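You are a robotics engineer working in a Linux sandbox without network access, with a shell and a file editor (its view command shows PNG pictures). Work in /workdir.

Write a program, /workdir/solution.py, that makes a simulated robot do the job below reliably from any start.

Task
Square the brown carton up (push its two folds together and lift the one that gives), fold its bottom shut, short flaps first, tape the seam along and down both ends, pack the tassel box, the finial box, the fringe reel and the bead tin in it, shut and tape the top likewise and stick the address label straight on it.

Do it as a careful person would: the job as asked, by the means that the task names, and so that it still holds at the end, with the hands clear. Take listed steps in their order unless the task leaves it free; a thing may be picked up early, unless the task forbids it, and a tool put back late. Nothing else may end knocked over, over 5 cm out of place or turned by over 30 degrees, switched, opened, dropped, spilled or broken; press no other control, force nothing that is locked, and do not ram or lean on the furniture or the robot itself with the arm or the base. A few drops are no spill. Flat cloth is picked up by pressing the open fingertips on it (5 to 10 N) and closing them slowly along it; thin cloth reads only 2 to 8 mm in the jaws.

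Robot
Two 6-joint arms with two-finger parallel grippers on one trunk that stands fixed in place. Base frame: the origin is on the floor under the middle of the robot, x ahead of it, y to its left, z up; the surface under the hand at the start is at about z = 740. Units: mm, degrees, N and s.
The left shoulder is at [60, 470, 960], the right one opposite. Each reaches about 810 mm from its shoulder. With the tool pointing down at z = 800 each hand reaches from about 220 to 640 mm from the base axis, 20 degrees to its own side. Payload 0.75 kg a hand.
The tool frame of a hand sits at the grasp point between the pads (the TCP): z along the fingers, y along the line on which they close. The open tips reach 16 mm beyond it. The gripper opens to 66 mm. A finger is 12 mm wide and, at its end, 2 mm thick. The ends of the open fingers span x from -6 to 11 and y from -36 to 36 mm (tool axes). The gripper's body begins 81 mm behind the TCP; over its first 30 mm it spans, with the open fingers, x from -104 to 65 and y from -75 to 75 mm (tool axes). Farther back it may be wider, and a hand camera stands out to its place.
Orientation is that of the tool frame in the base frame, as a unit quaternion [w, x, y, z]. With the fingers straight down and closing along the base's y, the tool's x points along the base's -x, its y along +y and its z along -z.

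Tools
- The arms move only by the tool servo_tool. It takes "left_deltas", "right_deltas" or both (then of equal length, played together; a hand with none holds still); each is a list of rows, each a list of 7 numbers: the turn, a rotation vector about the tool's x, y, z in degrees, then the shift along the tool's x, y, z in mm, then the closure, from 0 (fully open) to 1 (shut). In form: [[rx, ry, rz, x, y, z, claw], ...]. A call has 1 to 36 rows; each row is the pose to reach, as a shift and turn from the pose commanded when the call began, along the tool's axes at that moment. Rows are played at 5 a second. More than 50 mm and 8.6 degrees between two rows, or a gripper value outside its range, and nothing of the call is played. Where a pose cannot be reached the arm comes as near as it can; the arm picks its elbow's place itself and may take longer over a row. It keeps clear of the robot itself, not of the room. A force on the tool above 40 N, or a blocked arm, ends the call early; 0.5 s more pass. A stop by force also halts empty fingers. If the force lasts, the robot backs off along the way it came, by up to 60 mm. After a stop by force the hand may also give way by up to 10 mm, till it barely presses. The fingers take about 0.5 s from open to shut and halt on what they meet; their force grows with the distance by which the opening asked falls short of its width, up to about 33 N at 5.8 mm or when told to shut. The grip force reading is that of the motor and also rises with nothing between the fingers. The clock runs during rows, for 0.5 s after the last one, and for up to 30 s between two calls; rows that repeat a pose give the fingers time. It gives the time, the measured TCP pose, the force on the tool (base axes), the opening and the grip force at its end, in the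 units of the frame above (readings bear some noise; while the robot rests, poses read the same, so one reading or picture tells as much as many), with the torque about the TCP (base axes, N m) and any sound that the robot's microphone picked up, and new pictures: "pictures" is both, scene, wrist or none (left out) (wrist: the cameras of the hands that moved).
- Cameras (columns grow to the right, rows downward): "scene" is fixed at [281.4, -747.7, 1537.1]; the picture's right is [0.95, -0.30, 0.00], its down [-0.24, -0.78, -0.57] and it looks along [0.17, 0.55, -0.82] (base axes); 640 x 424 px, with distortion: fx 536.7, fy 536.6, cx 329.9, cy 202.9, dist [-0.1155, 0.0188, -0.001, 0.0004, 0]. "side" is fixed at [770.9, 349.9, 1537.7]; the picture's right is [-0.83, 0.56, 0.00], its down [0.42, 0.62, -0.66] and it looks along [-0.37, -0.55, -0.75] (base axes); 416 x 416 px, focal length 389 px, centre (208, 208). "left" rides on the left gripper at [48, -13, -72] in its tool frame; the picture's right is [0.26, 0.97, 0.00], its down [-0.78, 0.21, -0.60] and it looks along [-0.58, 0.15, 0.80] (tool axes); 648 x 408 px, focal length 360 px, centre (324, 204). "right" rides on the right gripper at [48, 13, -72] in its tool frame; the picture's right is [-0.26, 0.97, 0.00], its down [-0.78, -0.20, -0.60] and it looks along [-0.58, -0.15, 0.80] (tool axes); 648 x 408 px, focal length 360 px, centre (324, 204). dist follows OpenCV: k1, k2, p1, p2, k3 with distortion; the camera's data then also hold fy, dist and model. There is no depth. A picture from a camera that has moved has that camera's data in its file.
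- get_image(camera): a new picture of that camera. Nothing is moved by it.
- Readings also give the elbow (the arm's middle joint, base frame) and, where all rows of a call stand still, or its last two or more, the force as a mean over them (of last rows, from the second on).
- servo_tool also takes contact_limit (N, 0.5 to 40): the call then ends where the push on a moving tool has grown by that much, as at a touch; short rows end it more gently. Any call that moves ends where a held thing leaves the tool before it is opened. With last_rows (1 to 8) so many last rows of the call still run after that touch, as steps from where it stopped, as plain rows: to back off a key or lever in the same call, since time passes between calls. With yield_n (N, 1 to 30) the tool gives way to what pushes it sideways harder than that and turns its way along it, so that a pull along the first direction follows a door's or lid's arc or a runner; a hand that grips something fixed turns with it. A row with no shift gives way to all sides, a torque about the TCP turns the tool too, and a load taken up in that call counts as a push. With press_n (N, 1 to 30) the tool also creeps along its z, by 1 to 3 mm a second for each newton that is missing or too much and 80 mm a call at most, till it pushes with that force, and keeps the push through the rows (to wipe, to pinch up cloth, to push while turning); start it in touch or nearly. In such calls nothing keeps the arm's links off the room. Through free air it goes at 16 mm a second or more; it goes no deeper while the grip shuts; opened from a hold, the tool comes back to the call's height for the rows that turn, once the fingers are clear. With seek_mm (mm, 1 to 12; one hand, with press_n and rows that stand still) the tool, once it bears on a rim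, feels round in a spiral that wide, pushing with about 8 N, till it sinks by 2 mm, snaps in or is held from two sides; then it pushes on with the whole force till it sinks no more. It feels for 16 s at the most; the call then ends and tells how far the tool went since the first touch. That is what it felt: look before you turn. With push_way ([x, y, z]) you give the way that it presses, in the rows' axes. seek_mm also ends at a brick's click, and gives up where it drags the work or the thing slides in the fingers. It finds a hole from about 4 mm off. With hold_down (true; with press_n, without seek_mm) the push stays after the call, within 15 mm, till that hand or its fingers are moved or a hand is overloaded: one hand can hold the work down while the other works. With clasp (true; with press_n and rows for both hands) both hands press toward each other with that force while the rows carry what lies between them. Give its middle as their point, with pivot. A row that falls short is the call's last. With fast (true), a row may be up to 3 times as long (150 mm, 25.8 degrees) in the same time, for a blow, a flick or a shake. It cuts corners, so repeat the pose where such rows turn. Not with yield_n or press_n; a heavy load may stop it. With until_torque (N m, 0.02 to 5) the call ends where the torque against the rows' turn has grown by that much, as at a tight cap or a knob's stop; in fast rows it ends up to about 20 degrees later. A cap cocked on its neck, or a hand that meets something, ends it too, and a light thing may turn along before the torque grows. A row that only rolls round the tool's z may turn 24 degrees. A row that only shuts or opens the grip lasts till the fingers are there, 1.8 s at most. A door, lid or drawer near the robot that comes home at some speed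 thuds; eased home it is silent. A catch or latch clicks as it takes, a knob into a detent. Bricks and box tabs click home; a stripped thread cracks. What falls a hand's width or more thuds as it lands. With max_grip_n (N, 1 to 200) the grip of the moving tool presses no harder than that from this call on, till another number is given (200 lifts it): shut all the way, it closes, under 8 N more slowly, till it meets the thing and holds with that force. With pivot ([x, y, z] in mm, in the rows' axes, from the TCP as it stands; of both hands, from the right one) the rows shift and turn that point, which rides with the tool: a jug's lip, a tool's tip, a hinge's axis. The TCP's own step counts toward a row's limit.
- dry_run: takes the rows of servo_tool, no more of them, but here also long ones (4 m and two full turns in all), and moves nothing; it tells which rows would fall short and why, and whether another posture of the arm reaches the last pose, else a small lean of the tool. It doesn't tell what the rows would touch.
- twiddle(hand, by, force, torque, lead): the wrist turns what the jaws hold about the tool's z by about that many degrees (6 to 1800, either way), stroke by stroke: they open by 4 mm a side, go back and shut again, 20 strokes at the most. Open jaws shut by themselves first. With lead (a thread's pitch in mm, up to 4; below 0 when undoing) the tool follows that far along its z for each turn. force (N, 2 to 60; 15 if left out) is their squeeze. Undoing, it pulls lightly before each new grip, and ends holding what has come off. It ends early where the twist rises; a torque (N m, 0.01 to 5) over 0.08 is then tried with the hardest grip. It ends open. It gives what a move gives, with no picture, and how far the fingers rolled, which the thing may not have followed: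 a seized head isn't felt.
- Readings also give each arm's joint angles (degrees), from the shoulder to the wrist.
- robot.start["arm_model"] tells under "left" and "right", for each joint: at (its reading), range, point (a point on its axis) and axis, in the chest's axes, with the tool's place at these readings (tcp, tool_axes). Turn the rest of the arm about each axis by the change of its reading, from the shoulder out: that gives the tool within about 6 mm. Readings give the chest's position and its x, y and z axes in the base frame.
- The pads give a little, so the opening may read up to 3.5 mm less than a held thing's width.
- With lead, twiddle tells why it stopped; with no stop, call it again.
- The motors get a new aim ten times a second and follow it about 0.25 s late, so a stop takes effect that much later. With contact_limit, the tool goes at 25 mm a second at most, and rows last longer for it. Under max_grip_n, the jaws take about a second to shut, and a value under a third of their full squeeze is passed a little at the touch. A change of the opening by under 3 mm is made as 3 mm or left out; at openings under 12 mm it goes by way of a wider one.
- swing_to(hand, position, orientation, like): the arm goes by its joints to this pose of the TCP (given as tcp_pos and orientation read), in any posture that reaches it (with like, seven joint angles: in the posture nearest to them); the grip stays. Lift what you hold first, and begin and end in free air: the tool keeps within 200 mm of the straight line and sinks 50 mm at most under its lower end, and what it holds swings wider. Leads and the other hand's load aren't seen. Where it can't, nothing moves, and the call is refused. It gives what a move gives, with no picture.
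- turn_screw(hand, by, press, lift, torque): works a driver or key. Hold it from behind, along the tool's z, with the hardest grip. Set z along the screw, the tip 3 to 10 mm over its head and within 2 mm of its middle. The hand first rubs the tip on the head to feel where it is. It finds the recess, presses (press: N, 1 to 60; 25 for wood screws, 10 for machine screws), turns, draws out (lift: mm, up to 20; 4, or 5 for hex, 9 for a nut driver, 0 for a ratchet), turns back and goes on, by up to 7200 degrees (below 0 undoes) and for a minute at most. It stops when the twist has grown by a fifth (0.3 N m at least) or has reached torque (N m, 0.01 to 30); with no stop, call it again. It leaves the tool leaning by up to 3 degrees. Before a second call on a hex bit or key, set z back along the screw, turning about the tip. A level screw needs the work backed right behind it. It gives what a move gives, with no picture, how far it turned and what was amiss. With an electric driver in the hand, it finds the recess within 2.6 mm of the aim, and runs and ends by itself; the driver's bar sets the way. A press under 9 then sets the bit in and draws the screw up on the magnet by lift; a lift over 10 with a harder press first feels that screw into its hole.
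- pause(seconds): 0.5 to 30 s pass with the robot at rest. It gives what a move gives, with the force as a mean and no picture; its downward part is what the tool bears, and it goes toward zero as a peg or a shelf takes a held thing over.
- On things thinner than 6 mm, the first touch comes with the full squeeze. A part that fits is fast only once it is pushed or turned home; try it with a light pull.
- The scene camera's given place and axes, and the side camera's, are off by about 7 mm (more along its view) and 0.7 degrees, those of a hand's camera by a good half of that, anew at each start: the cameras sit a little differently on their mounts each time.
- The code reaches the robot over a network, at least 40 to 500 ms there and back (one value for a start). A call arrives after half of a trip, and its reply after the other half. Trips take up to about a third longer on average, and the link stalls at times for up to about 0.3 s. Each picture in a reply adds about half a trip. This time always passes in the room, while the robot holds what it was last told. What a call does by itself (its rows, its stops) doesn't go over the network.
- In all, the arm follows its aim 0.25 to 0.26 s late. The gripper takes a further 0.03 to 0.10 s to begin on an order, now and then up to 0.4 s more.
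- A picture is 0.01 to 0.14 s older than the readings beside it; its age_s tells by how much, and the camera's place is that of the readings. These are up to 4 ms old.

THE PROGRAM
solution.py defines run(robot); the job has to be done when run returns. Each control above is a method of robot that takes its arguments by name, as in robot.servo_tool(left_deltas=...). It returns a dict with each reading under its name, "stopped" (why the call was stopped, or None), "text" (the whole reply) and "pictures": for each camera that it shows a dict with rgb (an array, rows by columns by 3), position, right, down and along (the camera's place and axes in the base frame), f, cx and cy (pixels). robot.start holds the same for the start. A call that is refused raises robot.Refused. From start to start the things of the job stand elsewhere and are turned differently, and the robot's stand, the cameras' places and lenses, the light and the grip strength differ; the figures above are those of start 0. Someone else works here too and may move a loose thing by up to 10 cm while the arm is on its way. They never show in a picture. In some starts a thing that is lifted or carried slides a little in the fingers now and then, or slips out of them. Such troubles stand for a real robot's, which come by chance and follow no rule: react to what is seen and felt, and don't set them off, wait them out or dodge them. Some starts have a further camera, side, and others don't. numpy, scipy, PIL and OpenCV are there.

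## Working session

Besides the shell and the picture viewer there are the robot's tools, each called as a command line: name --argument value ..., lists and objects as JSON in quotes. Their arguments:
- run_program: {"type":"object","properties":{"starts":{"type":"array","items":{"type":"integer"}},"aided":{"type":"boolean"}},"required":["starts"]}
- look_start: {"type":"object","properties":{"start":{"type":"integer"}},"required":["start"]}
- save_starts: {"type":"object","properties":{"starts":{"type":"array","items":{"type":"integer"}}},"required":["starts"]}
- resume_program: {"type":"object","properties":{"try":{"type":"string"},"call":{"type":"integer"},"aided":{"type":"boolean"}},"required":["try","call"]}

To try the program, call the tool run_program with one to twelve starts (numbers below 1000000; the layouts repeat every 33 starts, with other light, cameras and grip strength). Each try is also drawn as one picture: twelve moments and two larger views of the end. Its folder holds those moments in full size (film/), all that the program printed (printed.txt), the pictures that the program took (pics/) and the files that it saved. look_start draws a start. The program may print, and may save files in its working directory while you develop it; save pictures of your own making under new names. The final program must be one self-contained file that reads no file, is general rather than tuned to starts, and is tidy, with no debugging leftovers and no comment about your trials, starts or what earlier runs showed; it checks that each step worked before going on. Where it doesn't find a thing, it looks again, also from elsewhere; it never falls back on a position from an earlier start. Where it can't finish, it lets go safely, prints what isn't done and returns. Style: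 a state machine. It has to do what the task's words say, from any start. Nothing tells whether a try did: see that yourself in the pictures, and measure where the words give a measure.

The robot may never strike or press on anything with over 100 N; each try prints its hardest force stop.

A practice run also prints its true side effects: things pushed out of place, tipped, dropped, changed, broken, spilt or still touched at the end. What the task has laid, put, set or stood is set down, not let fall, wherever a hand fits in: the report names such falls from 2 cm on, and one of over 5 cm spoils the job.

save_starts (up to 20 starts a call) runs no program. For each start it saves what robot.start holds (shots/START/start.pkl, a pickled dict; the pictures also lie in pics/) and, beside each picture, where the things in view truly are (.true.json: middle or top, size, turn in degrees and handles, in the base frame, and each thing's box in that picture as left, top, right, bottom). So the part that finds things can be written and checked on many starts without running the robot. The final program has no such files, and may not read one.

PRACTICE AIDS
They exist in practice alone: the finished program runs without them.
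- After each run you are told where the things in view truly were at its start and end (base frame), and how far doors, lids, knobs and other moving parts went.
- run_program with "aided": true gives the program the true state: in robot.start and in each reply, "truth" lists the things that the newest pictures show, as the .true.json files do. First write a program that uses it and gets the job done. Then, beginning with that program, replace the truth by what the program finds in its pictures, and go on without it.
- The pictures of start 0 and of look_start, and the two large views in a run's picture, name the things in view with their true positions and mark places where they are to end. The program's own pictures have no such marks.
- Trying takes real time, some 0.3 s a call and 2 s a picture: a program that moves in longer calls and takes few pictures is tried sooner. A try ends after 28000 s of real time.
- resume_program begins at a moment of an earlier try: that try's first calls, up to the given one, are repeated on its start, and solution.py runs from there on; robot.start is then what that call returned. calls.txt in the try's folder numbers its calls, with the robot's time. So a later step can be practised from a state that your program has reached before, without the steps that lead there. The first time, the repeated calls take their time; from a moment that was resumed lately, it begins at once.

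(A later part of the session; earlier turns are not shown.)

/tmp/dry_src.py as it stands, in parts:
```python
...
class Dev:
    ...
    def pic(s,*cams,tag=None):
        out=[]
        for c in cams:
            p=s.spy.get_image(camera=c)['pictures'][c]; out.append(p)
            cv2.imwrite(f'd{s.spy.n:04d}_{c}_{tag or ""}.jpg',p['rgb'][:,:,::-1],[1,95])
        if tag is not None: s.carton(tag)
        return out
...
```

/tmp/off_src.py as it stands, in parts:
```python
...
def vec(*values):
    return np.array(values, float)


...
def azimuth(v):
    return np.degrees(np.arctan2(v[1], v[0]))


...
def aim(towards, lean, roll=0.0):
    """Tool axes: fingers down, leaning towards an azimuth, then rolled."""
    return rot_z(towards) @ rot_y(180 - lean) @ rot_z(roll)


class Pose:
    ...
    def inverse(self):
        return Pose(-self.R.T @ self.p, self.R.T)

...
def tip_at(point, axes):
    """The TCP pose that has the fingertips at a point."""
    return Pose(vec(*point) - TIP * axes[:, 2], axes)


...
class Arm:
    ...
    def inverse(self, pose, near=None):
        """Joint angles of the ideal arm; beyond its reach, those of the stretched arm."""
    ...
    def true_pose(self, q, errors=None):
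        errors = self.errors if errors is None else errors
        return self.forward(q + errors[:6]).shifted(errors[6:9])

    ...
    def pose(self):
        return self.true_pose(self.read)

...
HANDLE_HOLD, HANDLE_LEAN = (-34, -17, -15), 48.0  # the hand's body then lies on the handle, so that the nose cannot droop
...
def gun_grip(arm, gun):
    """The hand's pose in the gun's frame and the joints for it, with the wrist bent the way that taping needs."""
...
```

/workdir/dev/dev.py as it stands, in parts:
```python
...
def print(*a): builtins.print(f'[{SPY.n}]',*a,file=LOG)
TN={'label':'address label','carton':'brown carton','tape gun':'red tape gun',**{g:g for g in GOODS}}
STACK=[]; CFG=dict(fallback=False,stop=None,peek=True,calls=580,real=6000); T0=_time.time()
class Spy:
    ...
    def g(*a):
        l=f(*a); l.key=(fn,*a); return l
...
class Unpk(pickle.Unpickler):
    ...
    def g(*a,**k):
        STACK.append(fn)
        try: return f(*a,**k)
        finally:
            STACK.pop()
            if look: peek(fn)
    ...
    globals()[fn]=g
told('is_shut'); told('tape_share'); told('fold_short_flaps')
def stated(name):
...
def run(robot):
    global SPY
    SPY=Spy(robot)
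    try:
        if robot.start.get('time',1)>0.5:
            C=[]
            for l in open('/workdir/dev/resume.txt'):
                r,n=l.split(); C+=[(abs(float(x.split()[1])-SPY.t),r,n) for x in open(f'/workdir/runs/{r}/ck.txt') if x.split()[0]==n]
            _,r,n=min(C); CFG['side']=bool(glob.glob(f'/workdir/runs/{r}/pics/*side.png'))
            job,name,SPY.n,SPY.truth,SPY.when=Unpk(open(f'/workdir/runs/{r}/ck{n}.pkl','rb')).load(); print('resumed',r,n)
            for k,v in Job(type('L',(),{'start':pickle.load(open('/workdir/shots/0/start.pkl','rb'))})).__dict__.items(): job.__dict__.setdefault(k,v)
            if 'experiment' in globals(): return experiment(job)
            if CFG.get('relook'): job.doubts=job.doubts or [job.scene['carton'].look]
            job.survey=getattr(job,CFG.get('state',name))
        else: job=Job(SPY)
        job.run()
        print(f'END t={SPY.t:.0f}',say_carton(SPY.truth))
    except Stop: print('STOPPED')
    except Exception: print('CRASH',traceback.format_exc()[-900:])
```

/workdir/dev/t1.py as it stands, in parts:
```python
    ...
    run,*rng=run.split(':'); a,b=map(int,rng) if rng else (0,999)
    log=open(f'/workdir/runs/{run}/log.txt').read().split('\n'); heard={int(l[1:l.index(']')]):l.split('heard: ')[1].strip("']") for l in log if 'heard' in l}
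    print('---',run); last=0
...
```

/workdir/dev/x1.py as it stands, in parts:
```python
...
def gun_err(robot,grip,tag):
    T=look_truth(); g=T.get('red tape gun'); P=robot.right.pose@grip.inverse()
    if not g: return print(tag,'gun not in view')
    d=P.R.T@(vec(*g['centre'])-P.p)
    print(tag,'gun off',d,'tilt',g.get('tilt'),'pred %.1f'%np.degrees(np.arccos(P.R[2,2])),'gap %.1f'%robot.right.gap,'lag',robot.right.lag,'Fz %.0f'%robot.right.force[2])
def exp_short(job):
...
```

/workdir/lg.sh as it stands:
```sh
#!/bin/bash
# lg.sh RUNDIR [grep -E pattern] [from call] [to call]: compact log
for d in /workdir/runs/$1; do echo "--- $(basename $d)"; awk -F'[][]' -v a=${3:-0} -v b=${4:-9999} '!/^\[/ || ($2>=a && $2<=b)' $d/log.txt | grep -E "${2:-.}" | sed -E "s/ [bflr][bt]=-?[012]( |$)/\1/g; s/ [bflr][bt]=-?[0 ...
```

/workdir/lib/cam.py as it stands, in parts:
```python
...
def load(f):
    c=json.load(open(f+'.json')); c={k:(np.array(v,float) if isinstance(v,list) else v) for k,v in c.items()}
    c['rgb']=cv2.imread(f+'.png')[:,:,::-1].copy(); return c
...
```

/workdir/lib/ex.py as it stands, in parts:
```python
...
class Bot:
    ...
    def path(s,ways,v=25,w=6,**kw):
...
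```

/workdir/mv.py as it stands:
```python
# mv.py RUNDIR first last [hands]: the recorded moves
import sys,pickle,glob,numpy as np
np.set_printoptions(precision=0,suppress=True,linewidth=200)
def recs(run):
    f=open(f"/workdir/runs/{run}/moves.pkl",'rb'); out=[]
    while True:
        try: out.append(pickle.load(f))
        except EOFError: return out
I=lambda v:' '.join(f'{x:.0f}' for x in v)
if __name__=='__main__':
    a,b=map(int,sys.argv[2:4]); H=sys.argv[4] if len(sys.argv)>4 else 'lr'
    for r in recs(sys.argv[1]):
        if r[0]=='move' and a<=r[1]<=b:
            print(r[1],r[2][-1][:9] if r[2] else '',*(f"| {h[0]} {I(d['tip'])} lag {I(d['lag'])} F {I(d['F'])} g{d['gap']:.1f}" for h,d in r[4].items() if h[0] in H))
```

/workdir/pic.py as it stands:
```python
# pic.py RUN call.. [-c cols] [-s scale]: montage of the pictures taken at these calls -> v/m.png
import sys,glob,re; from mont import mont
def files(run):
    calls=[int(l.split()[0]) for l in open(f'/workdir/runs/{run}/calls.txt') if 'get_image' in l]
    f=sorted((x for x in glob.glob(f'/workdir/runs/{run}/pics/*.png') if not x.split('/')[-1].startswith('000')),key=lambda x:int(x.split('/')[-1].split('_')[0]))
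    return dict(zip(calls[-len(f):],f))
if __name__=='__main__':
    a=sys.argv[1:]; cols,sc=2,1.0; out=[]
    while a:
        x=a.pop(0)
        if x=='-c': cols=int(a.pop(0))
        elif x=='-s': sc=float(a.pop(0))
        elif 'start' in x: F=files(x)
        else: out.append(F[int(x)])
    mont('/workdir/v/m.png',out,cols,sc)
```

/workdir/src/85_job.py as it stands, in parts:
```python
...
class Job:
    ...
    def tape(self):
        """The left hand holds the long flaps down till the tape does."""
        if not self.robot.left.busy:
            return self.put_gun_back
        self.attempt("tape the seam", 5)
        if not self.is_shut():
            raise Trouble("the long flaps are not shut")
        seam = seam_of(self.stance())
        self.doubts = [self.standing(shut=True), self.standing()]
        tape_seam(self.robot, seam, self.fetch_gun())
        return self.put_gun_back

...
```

View /workdir/v/m.png

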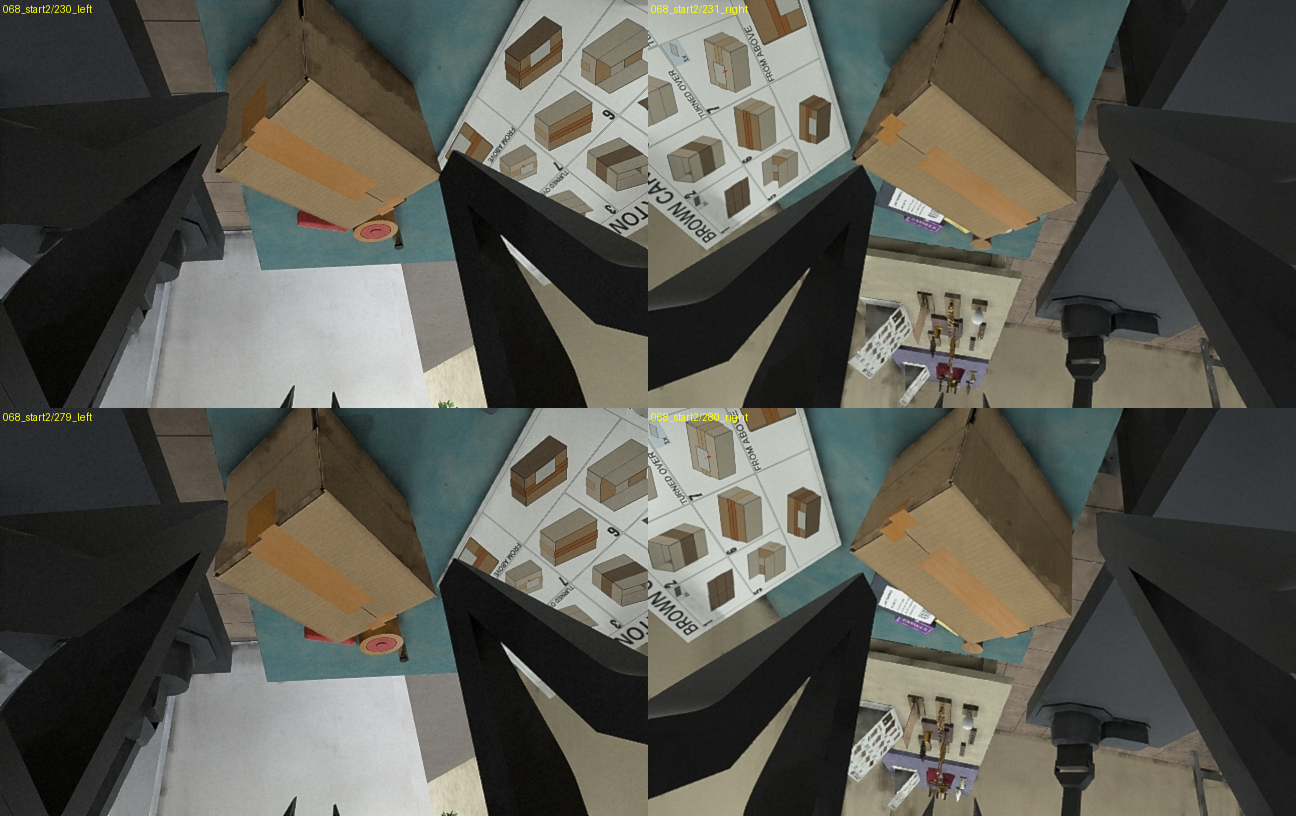

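```bash
cd /workdir && cat > dev/ck.py <<'E'
# loads sources + dev wrapper; load_ck(run,n) -> job,name,n,truth,when
import glob,os,sys
os.chdir('/tmp')
exec(''.join(open(f).read()+'\n' for f in sorted(glob.glob('/workdir/src/[1-8]*.py'))+['/workdir/dev/dev.py']))
os.chdir('/workdir'); print=builtins.print; SPY=None
def load_ck(run,n): return Unpk(open(f'/workdir/runs/{run}/ck{n}.pkl','rb')).load()
def cks(run): return [(int(l.split()[0]),l.split()[2]) for l in open(f'/workdir/runs/{run}/ck.txt')]
E
cat > dev/t2.py <<'E'
exec(open('/workdir/dev/ck.py').read())
for d in sorted(glob.glob('/workdir/runs/'+sys.argv[1])):
    run=os.path.basename(d); C=cks(run); log=open(d+'/log.txt').read().split('\n')
    for (a,s0),(n,s1) in zip(C,C[1:]):
        if s0=='tape' and s1=='put_gun_back' and n>a+15:
            job,_,_,T,W=load_ck(run,n); g=T.get('red tape gun'); arm=job.robot.right
            grip=tip_at(HANDLE_HOLD,aim(0,HANDLE_LEAN,180)); P=arm.pose@grip.inverse()
            L=[(int(l[1:l.index(']')]),l) for l in log if l.startswith('[')]
            snd=''.join(''.join(w[0] for w in l.split('heard: ')[1].strip("']").split(', '))+'.' for k,l in L if a<k<=n and 'heard' in l)
            share=[l.split()[-1][:4] for k,l in L if k>n and 'tape_share' in l][:1]
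            G=job.gun_home.place; q=gun_grip(arm,G)[1]; tw=azimuth((G.R.T@arm.true_pose(q).R)[:,2])
            print(run[4:],n,job.end[:3],'twist %.0f'%tw,'age',n-W.get('red tape gun',0),'off',P.R.T@(vec(*g['centre'])-P.p),'tilt',g.get('tilt'),'pred %.1f'%np.degrees(np.arccos(P.R[2,2])),snd,share)
E
python3 dev/t2.py '068_*'; python3 -c "
import pickle;print([t for t in pickle.load(open('/workdir/runs/068_start2/truth0.pkl','rb')).items() if 'gun' in t[0]])"
```

```text
start0 182 bot twist -0 age 0 off [-0.5  4.2 -7.3] tilt 96 pred 89.9  ['1.0']
start0 244 bot twist -0 age 0 off [ 6.8  3.3 -0.3] tilt 93 pred 89.9 r.r.r.rrr.rrr.r.r.r.s. ['1.0']
start0 403 top twist -0 age 0 off [ 6.8  2.7 -2.7] tilt 93 pred 89.6 rsr.r.rrr.rrr.r.r.sr.s. ['1.0']
start11 235 bot twist 0 age 0 off [-1.5  2.4 -4.1] tilt 89 pred 89.8 r.r.r.rrr.rrr.r.r.s. ['1.0']
start11 414 top twist 0 age 0 off [-1.7  3.8 -3.2] tilt 90 pred 90.1 rsr.r.r.rr.r.rrr.r.r.r.s. ['1.0']
start18 146 bot twist 0 age 0 off [ 2.7 -0.6 -0.6] tilt 90 pred 90.1 r.r.r.rrr.rrr.r.r.r.s. ['1.0']
start18 305 top twist 0 age 0 off [ 3.4 -0.2 -1.6] tilt 92 pred 90.0 rsr.r.r.rrr.rrr.r.r.s. ['1.0']
start19 201 bot twist 0 age 0 off [-0.2  4.5 15.4] tilt 90 pred 89.9 r.r.rrr.rrr.r.r.s. ['0.96']
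start19 249 bot twist 0 age 0 off [-2.4  5.1 17. ] tilt 89 pred 89.7 r.r.r.rsr.rrr.r.r.r.s. ['1.0']
start19 437 top twist 0 age 0 off [-1.   3.8 15.5] tilt 90 pred 89.9 rsr.r.rrr.rrr.r.r.r.s. ['1.0']
start2 189 bot twist 0 age 0 off [ 2.9 -4.3 -5.1] tilt 94 pred 89.8 r.sr.rrrr.r.r.r.s. ['0.79']
start2 235 bot twist 0 age 0 off [ 2.4 -5.2 -5.9] tilt 94 pred 89.9  ['0.79']
start2 270 bot twist 0 age 0 off [ -0.8  -5.5 -13.3] tilt 92 pred 90.0  ['0.82']
start2 420 top twist 0 age 0 off [ 0.6 -5.5 -6.3] tilt 95 pred 89.7 rrr.r.s. ['0.62']
start2 455 top twist 0 age 0 off [ -1.2  -5.7 -10.6] tilt 97 pred 89.8  ['0.62']
start2 490 top twist 0 age 0 off [  5.1  -4.9 -10.5] tilt 96 pred 89.9  ['0.62']
start20 150 bot twist -0 age 0 off [ 8.3 -0.   0.8] tilt 93 pred 89.7 r.s. ['0.17']
start20 206 bot twist -0 age 0 off [ 6.8  1.2 -0.2] tilt 93 pred 89.6 r.r.s. ['0.17']
start20 252 bot twist -0 age 0 off [ 5.6  1.3 -3.8] tilt 95 pred 89.4  ['0.27']
start20 410 top twist -0 age 0 off [ 3.1 -0.9  0.4] tilt 92 pred 89.9 rsr.r.r.rrr.rrr.r.r.rsr.s. ['1.0']
start21 163 bot twist -0 age 0 off [ 1.1 -7.4 -3.7] tilt 93 pred 89.8 rrr.r.r.r.s. ['0.51']
start21 200 bot twist -0 age 0 off [ 1.1 -8.1 -3.4] tilt 94 pred 89.8 r.r.s. ['0.51']
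start21 237 bot twist -0 age 0 off [ 0.1 -7.2 -7.5] tilt 93 pred 89.6 r.srrs.r.s. ['0.72']
start3 154 bot twist -0 age 0 off [4.6 0.1 3.4] tilt 93 pred 89.7 r.r.rrrr.rrr.s. ['0.86']
start3 191 bot twist -0 age 0 off [ 6.3 -1.1  4.2] tilt 92 pred 89.9 r.r.rrrr.rrr.s. ['0.89']
start3 228 bot twist -0 age 0 off [4.3 0.6 2.9] tilt 93 pred 89.6 r.r.r.rrr.rrr.r.s. ['1.0']
start3 383 top twist -0 age 0 off [ 3.  -0.1  4.1] tilt 91 pred 89.9 rsr.r.rrrr.rrr.r.r.sr.s. ['0.93']
start3 431 top twist -0 age 0 off [ 3.2 -0.   3.7] tilt 91 pred 89.4 rsr.r.rrrr.rrr.r.r.sr.s. ['1.0']
start5 178 bot twist 0 age 0 off [ 2.2 -3.6 -3.4] tilt 90 pred 89.7 r.r.r.rrr.rrr.r.r.r.s. ['1.0']
start5 330 top twist 0 age 0 off [ 0.9 -4.5 -4.3] tilt 90 pred 89.8 rsr.r.rrr.rrr.r.r.r.srs. ['1.0']
start9 236 bot twist -0 age 0 off [-2.7 -0.4 -8.8] tilt 90 pred 89.9 r.r.r.rrr.rrr.r.r.r.s. ['1.0']
start9 388 top twist -0 age 0 off [-1.9  1.3 -7.6] tilt 89 pred 89.7 rsr.r.r.rr.rrr.r.r.r.s. ['1.0']
[('red tape gun', {'name': 'red tape gun', 'centre': [504.0, -564.0, 769.0], 'size': [307.0, 125.0, 58.0], 'yaw': -18.0, 'tilt': 0, 'foot_top_z': [740.0, 798.0], 'handles': [[410.0, -551.0, 769.0]]})]
```

```bash
cd /workdir && W=260 ./lg.sh 067_start19 'push' ; for s in 2 20 21 3 0 18 5 9 11 19; do echo "s$s"; python3 - $s <<'E'
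import sys; from mv import *
R=[r for r in recs('068_start'+sys.argv[1]) if r[0]=='move' and r[2] and r[2][-1]=='take_gun']
k=0
while k<len(R):
    g=[r for r in R if R[k][1]<=r[1]<R[k][1]+4]; k+=len(g)
    print('  ',g[0][1],*(f"| z{r[4]['right']['tip'][2]:.1f} lag {I(r[4]['right']['lag'])} Fz {r[4]['right']['F'][2]:.0f} g{r[4]['right']['gap']:.1f}" for r in g[:2]))
E
done
```

```text
--- 067_start19
124 -36 36 -2: -36.2 -2.4 F5 -8: -36.2 -8.2 F5 -14: -36.8 -14.2 F6 -20: -34. -17.2 F14 push: -32.8 -17.4 F16 440.0 -531.0 769.0 0
133 -36 40 -2: -35.3 -1.8 F6 -8: -36.4 -8.2 F5 -14: -36.3 -15.3 F5 -20: -33.8 -17.9 F13 push: -31.9 -17.7 F16 442.0 -531.0 769.0 0
142 -36 44 -2: -36. -2.6 F6 -8: -35.6 -7.7 F6 -14: -34.9 -14.6 F7 -20: -33.7 -19.5 F7 push: -33.8 -19.9 F12 443.0 -531.0 769.0 0
151 -42 44 -2: -40.7 -2.8 F6 -8: -41.5 -8.8 F6 -14: -41.8 -14.5 F6 -20: -42.4 -20.1 F10 push: -42.4 -20.2 F13 443.0 -531.0 769.0 0
160 -42 48 -2: -43. -3.2 F6 -8: -42.9 -9.2 F6 -14: -43.8 -15.2 F7 -20: -43.2 -19.9 F14 push: -42.6 -19.9 F14 442.0 -532.0 770.0 2
s2
   171 | z754.1 lag 1 0 0 Fz 5 g66.0 | z753.8 lag 2 -0 -0 Fz 4 g21.8
   217 | z755.0 lag -1 -1 1 Fz 5 g66.0 | z754.7 lag -1 -1 1 Fz 5 g21.7
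   252 | z753.4 lag -0 -0 -1 Fz 4 g65.7 | z752.6 lag -0 -0 -1 Fz 6 g21.8
   402 | z754.4 lag -0 -1 0 Fz 5 g65.5 | z754.7 lag 0 -1 1 Fz 5 g21.7
   437 | z754.0 lag -1 -2 -0 Fz 5 g65.5 | z753.6 lag -1 -2 -0 Fz 5 g21.8
   472 | z754.3 lag -1 -1 0 Fz 6 g66.0 | z754.3 lag 0 -2 0 Fz 5 g21.8
s20
   132 | z753.5 lag 1 -2 -1 Fz 5 g66.1 | z753.1 lag 1 -2 -1 Fz 5 g22.0
   188 | z753.8 lag -1 1 -0 Fz 6 g66.1 | z752.9 lag 0 1 -1 Fz 6 g22.0
   234 | z754.0 lag -0 0 -0 Fz 5 g65.8 | z753.6 lag 0 1 -0 Fz 4 g21.7
   392 | z754.5 lag -1 1 0 Fz 4 g66.1 | z753.8 lag -1 1 -0 Fz 4 g21.7
s21
   145 | z753.4 lag -0 -1 -1 Fz 6 g66.0 | z752.5 lag 0 -0 -1 Fz 4 g21.8
   182 | z753.2 lag -1 0 -1 Fz 5 g66.0 | z752.6 lag -1 -0 -1 Fz 5 g21.8
   219 | z753.9 lag -1 1 -0 Fz 5 g66.0 | z752.2 lag -1 -1 -2 Fz 5 g21.8
s3
   136 | z754.4 lag -1 -1 0 Fz 6 g66.0 | z753.5 lag -0 -1 -0 Fz 4 g21.8
   173 | z753.6 lag -2 -2 -0 Fz 5 g66.0 | z752.6 lag -2 -2 -1 Fz 5 g21.8
   210 | z754.9 lag -1 2 1 Fz 5 g66.0 | z753.8 lag -1 1 -0 Fz 5 g21.8
   365 | z753.1 lag -1 -2 -1 Fz 6 g66.0 | z752.9 lag -0 -2 -1 Fz 4 g21.8
   413 | z753.6 lag -1 0 -0 Fz 6 g66.0 | z753.7 lag -1 -1 -0 Fz 4 g21.8
s0
   164 | z754.1 lag -0 0 0 Fz 4 g66.0 | z754.1 lag 1 0 0 Fz 5 g21.9
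   226 | z753.7 lag -1 1 -0 Fz 5 g66.0 | z754.1 lag 0 0 0 Fz 4 g21.8
   385 | z756.2 lag 0 2 2 Fz 5 g66.0 | z755.9 lag 1 1 2 Fz 4 g21.8
s18
   128 | z753.3 lag -0 1 -1 Fz 6 g66.0 | z752.4 lag -0 1 -2 Fz 4 g21.8
   287 | z752.7 lag -1 1 -1 Fz 6 g65.8 | z752.7 lag 0 2 -1 Fz 4 g22.0
s5
   160 | z754.2 lag -1 1 0 Fz 6 g66.1 | z753.6 lag -1 0 -0 Fz 3 g21.7
   312 | z754.1 lag -0 -0 0 Fz 5 g65.8 | z753.9 lag 1 0 -0 Fz 6 g21.7
s9
   218 | z754.5 lag 1 1 0 Fz 6 g65.8 | z755.2 lag 2 -0 1 Fz 4 g21.8
   370 | z755.7 lag 1 2 2 Fz 4 g66.0 | z754.7 lag 1 1 1 Fz 4 g21.8
s11
   170 | z754.6 lag -1 0 1 Fz 4 g66.0 | z755.0 lag 0 -1 1 Fz 5 g21.7
   217 | z754.4 lag -1 1 0 Fz 5 g66.0 | z753.5 lag -0 -1 -1 Fz 4 g21.7
   396 | z754.3 lag -0 -2 0 Fz 4 g66.0 | z754.0 lag 1 -2 -0 Fz 2 g21.7
s19
   128 | z753.8 lag -1 -2 -0 Fz 6 g65.6 | z754.0 lag 0 0 0 Fz -0 g22.0
   144 | z755.1 lag 1 -4 1 Fz 7 g66.0 | z754.3 lag 1 -4 0 Fz 6 g22.0
   183 | z755.4 lag 0 -2 1 Fz 5 g65.6 | z754.4 lag 0 -2 0 Fz 5 g22.0
   231 | z753.2 lag -0 -0 -1 Fz 6 g66.0 | z753.0 lag 1 -0 -1 Fz 6 g22.0
   419 | z755.6 lag 0 0 2 Fz 5 g65.8 | z754.6 lag 0 -0 1 Fz 7 g22.0
```

```bash
cd /workdir && python3 mv.py 068_start19 126 146 r; W=200 ./lg.sh 068_start19 . 120 186 | grep -v "see carton"; W=200 ./lg.sh 068_start19 calibrated; python3 pic.py -c 3 -s 0.66 068_start19 126 $(python3 -c "
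from pic import *
print(*[k for k in files('068_start19') if 126<k<150][:5])")
```

```text
126 hover_ove | r 414 -545 830 lag -0 -3 1 F -6 -0 5 g65.6
128 take_gun | r 420 -545 754 lag -1 -2 -0 F -4 -0 6 g65.6
129 take_gun | r 421 -545 754 lag 0 0 0 F -2 3 -0 g22.0
130  | r 401 -543 763 lag -6 4 -5 F 4 0 -16 g22.0
131  | r 401 -542 763 lag -6 4 -5 F 3 1 -15 g22.0
133  | r 404 -545 960 lag -2 2 -8 F 9 -2 -8 g22.0
135  | r 403 -544 957 lag -1 1 -3 F -2 0 -0 g22.0
136 hover_ove | r 420 -545 952 lag -1 -2 -2 F -7 1 3 g66.0
137 hover_ove | r 420 -542 829 lag -2 0 -0 F -5 -0 6 g66.0
139 look_from | r 403 -518 1121 lag -1 2 2 F 0 1 -5 g66.0
141 hover_ove | r 366 -618 951 lag 3 -1 -3 F 1 0 4 g66.0
142 hover_ove | r 362 -619 828 lag -0 -2 -1 F -5 4 3 g66.0
144 take_gun | r 365 -623 755 lag 1 -4 1 F -4 4 7 g66.0
145 take_gun | r 366 -623 754 lag 1 -4 0 F -4 3 6 g22.0
146 take_gun | r 367 -618 1003 lag 2 1 -1 F 7 -6 -3 g22.0
--- 068_start19
121 VISION FAIL carton 393.8 -174.4 137. 90. 90.3 91. 90.3 91. 
123 is_shut True
127 see tape gun 453.7 -522.7 5.3 off 11.6 -0.2 0.7 
127 VISION FAIL tape gun 436. -531. 4.
129 ! take_gun stopped in row 1 right hand: the force on the tool passed its limit at 40 N the readings are from after the stop; 
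129 tape: stopped in row 1 right hand: the force on the tool passed its limit at 40 N the readings are from after the stop; 
134 == tape bottom t=276
134 == put_gun_back bottom t=276
136 ! hover_over_gun heard: thud
138 see tape gun NOT FOUND off None 
138 VISION FAIL tape gun 355. -588. 59.
140 see tape gun 365. -579.2 59.8 off 3.9 0.4 0.2 
143 see tape gun 367.5 -581. 59.2 off 6.3 -1.4 -0.4 
151 == check_tape bottom t=312
155 is_shut False
155 == fold_long bottom t=322
161 after slide_carton: bottom 385 -163 131 bb=53 fb=53 lb=91 lw=88 rb=89
176 after fold_long_flaps: bottom 388 -173 136 bb=90 bt=-5 fb=90 ft=6 lb=91 lw=91 rb=90
176 == tape bottom t=364
178 is_shut True
178 VISION FAIL carton 387.8 -173.2 136. 90. 90.3 90.9 90.3 90.9
182 see tape gun 456. -517. 7.5 off 10.8 -0.5 0.9 
182 VISION FAIL tape gun 439. -525. 6.
--- 068_start19
23 calibrated carton: array6.2 8.4 0.6 label: array1.1 9.7 0.2 tape gun: array11. 7.7 0. tassel box: array2.3 6.9 1.5 fringe reel: array2.2 7.8 0. finial box: array0.1 6.3 0.2 bead tin: array0.4 8.4 0Traceback (most recent call last):
  File "/workdir/pic.py", line 14, in <module>
    else: out.append(F[int(x)])
                     ~^^^^^^^^
KeyError: 126
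```

```bash
cd /workdir
./lg.sh 068_start21 . 318 345; ./lg.sh 068_start11 . 312 350;  ./lg.sh 068_start19 . 330 365 | grep "tin"; cat src/60_goods.py
```

```text
--- 068_start21
319 see carton 360.9 -68. 122.7 92.7 0.3 0. 1.4 -1.1 off 0.2 0.8 -0.1
321 see bead tin NOT FOUND off None 
321 VISION FAIL bead tin 487. 220. 0.
323 see bead tin 487.9 216.5 -0. off 2.8 -0.3 0.2 
325 see bead tin NOT FOUND off None 
325 VISION FAIL bead tin 487. 220. 0.
327 see bead tin 488. 216.7 -0. off 2.9 -0.1 0.2 
329 see bead tin NOT FOUND off None 
329 VISION FAIL bead tin 487. 220. 0.
331 see bead tin 487.9 216.7 -0. off 2.8 -0.1 0.2 
333 see bead tin NOT FOUND off None 
333 VISION FAIL bead tin 487. 220. 0.
335 see bead tin 488. 216.7 -0. off 3. -0.1 0.2 
337 see bead tin NOT FOUND off None 
337 VISION FAIL bead tin 487. 220. 0.
339 see bead tin 487.8 216.8 -0. off 2.7 0. 0.2 
339 pack: the bead tin does not keep still
344 == pack top t=826
--- 068_start11
314 after stow: top 364 -70 123 bb=90 fb=90 lb=90 lw=90
314 == pack top t=690
317 see carton 361.7 -67.9 123.1 89.8 1.7 0. 1.6 0.1 off -1.3 -0.6 -0.2
319 see bead tin 463.7 133.6 -0. off 0.3 0.1 -0.3 
321 see bead tin NOT FOUND off None 
321 VISION FAIL bead tin 464. 131. 0.
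323 see bead tin 462.6 135.2 -0. off -0.8 1.7 -0.3 
325 see bead tin NOT FOUND off None 
325 VISION FAIL bead tin 464. 131. 0.
327 see bead tin 462.9 135.7 -0. off -0.5 2.2 -0.3 
329 see bead tin NOT FOUND off None 
329 VISION FAIL bead tin 464. 131. 0.
331 see bead tin 462.9 135.5 -0. off -0.5 2. -0.3 
333 see bead tin NOT FOUND off None 
333 VISION FAIL bead tin 464. 131. 0.
335 see bead tin 462.9 135.8 -0. off -0.6 2.4 -0.3 
335 pack: the bead tin does not keep still
340 == pack top t=733
342 see bead tin 463.4 133.8 -0. off 0. 0.3 -0.3 
333 see bead tin NOT FOUND off None 
333 VISION FAIL bead tin 456. 207. 0.
335 see bead tin 457.2 216.3 -0. off -5. 0.8 -0.6 
337 see bead tin NOT FOUND off None 
337 VISION FAIL bead tin 456. 207. 0.
339 see bead tin 457.2 216.2 -0. off -4.9 0.7 -0.6 
341 see bead tin NOT FOUND off None 
341 VISION FAIL bead tin 456. 207. 0.
343 see bead tin 457. 216.6 -0. off -5.2 1.2 -0.6 
345 see bead tin NOT FOUND off None 
345 VISION FAIL bead tin 456. 207. 0.
347 see bead tin 457.4 216.3 -0. off -4.8 0.9 -0.6 
349 see bead tin NOT FOUND off None 
349 VISION FAIL bead tin 456. 207. 0.
351 see bead tin 456.9 216.5 -0. off -5.3 1.1 -0.6 
351 pack: the bead tin does not keep still
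358 see bead tin NOT FOUND off None 
358 VISION FAIL bead tin 456. 207. 0.
360 see bead tin 457.1 216.2 -0. off -5.1 0.8 -0.6 
362 see bead tin NOT FOUND off None 
362 VISION FAIL bead tin 456. 207. 0.
364 see bead tin 457.1 216.5 -0. off -5.1 1.1 -0.6 
# ---------------------------------------------------------------- the goods

GENTLE_GRIP, FULL_GRIP = 12, 200
HOLD_DEPTH = 25.0  # how far the fingertips reach down a good's sides
HOLD_LEAN = 15.0
FLOOR = TABLE + 2 * CARD
STOWAGE = {"tassel box": (1, None), "finial box": (-1, None), "fringe reel": (1, "tassel box"), "bead tin": (-1, "finial box")}
STOW_ACROSS, STOW_TILT = 37.0, 18.0


def good_way(name, place, above=0.0, gap=None, lean=HOLD_LEAN):
    return Way(place @ tip_at((0, 0, GOODS[name][2] - HOLD_DEPTH + above), aim(0, lean)), gap=gap)


class Hold:
    """A good in one hand's fingers, which lean along it."""

    def __init__(self, robot, name, arm, lean):
        self.robot, self.name, self.arm, self.lean = robot, name, arm, lean

    def way(self, place, above=0.0, gap=None):
        return good_way(self.name, place, above, gap, self.lean)

    def turns(self, place):
        """The good's place, turned in each way in which the hand can take it."""
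        length, width, _ = GOODS[self.name]
        return [place @ Pose((0, 0, 0), rot_z(angle)) for angle in range(0, 360, 180 if length > width else 15)]

    def ease(self, place):
        """Over 0 if the joints have room and the hand is clear of the neighbours."""
        arm = self.arm
        track = max(arm.postures([self.way(place, above).pose for above in (0, 65)]), key=lambda track: track[0][4])
        free = self.robot.clearance(arm, track[0], leave_out=(self.name, "table"))
        return min(arm.track_room(track) - 5, np.abs(track[:, 4]).min() - 5, free, 15)

    def best_turn(self, place):
        outward = azimuth(place.p - self.arm.shoulder)
        return max(self.turns(place), key=lambda turned: self.ease(turned) - abs(wrap(turned.yaw - outward)) / 30)

    def hover(self, place):
        place = self.best_turn(place)
        self.robot.travel(**{self.arm.name: [self.way(place, 65, OPENING), self.way(place)]})

    def pick(self, place):
        """Takes the good from under the hand and lifts it a little."""
        robot, arm = self.robot, self.arm
        length, width, height = GOODS[self.name]
        place = min(self.turns(place), key=lambda turned: self.way(turned).pose.apart(arm.aimed)[1])
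        robot.go(arm, self.way(place, 40), self.way(place), speed=70)
        robot.move({arm.name: Way(gap=0)}, {"rows": 5}, max_grip_n=GENTLE_GRIP)
        if not -11 < arm.gap - width < 4:
            let_go(robot, arm, OPENING)
            raise Trouble(f"the {self.name} is not between the fingers")
        arm.held = arm.gap
        arm.carried = np.array([(x, 0, TIP - HOLD_DEPTH + height / 2, width * 0.6) for x in (-length / 4, length / 4)])
        robot.go(arm, self.way(place, 60), speed=100)

    def put(self, place):
        """Sets the good down, unless something is felt in the way; tells which."""
        robot, arm, place = self.robot, self.arm, self.best_turn(place)
        robot.travel(**{arm.name: [self.way(place, 55), self.way(place)]})
        robot.move({arm.name: self.way(place, 16)}, {"rows": 1}, speed=60)
        free = arm.lag[2] < 9
        if free:
            robot.go(arm, self.way(place, -2), speed=30)
            let_go(robot, arm, OPENING)
        robot.go(arm, self.way(place, 65), speed=100)
        return free

    @property
    def fit_to_stow(self):
        return self.arm is self.robot.left and self.lean == HOLD_LEAN


def hold_for(robot, name, place):
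    """The hold that a good is stowed in, or else one that reaches it."""
    holds = [Hold(robot, name, arm, lean) for arm in (robot.left, robot.right) for lean in (HOLD_LEAN, 25, 35)]
    return max(holds, key=lambda hold: min(hold.ease(hold.best_turn(place)), 0))


def let_go(robot, arm, gap):
    arm.empty()
    arm.gap_goal = arm.gap
    robot.move({arm.name: Way(gap=gap)}, {"rows": 3}, max_grip_n=FULL_GRIP)


def stow(robot, name, stance):
    """Sets the good that is held into the carton.

    A box on either side and a round good on each box leave the short flaps room to be bent down inside.
    The hand is nearly as wide as the carton, so it keeps to the middle and tilts the good to its side.
    """
    def way(above):
        return good_way(name, place.shifted(above * UP), lean=HOLD_LEAN + above * 0.07)

    arm, (side, under) = robot.left, STOWAGE[name]
    floor = Pose((*stance[:2], FLOOR), rot_z(stance[3] + 180))
    level = (GOODS[under][2] if under else 0) + GOODS[name][1] / 2 * cos_sin(STOW_TILT)[1]
    place = floor @ Pose((0, side * STOW_ACROSS, level), rot_x(side * STOW_TILT))
    column = [way(above) for above in np.linspace(215 - level, 12, 5)]
    try:
        robot.travel(left=column)
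        robot.go(arm, *column[1:], speed=90)
        robot.go(arm, way(-2), speed=30)
        let_go(robot, arm, arm.gap + 14)
    except Slip:
        if (np.abs(floor.inverse()(arm.pose.p)[:2]) > (80, 55)).any():
            raise
        let_go(robot, arm, 40)
        column = [way for way in column if way.pose.p[2] > arm.pose.p[2] - 5]
    robot.go(arm, *column[::-1], speed=120)
```

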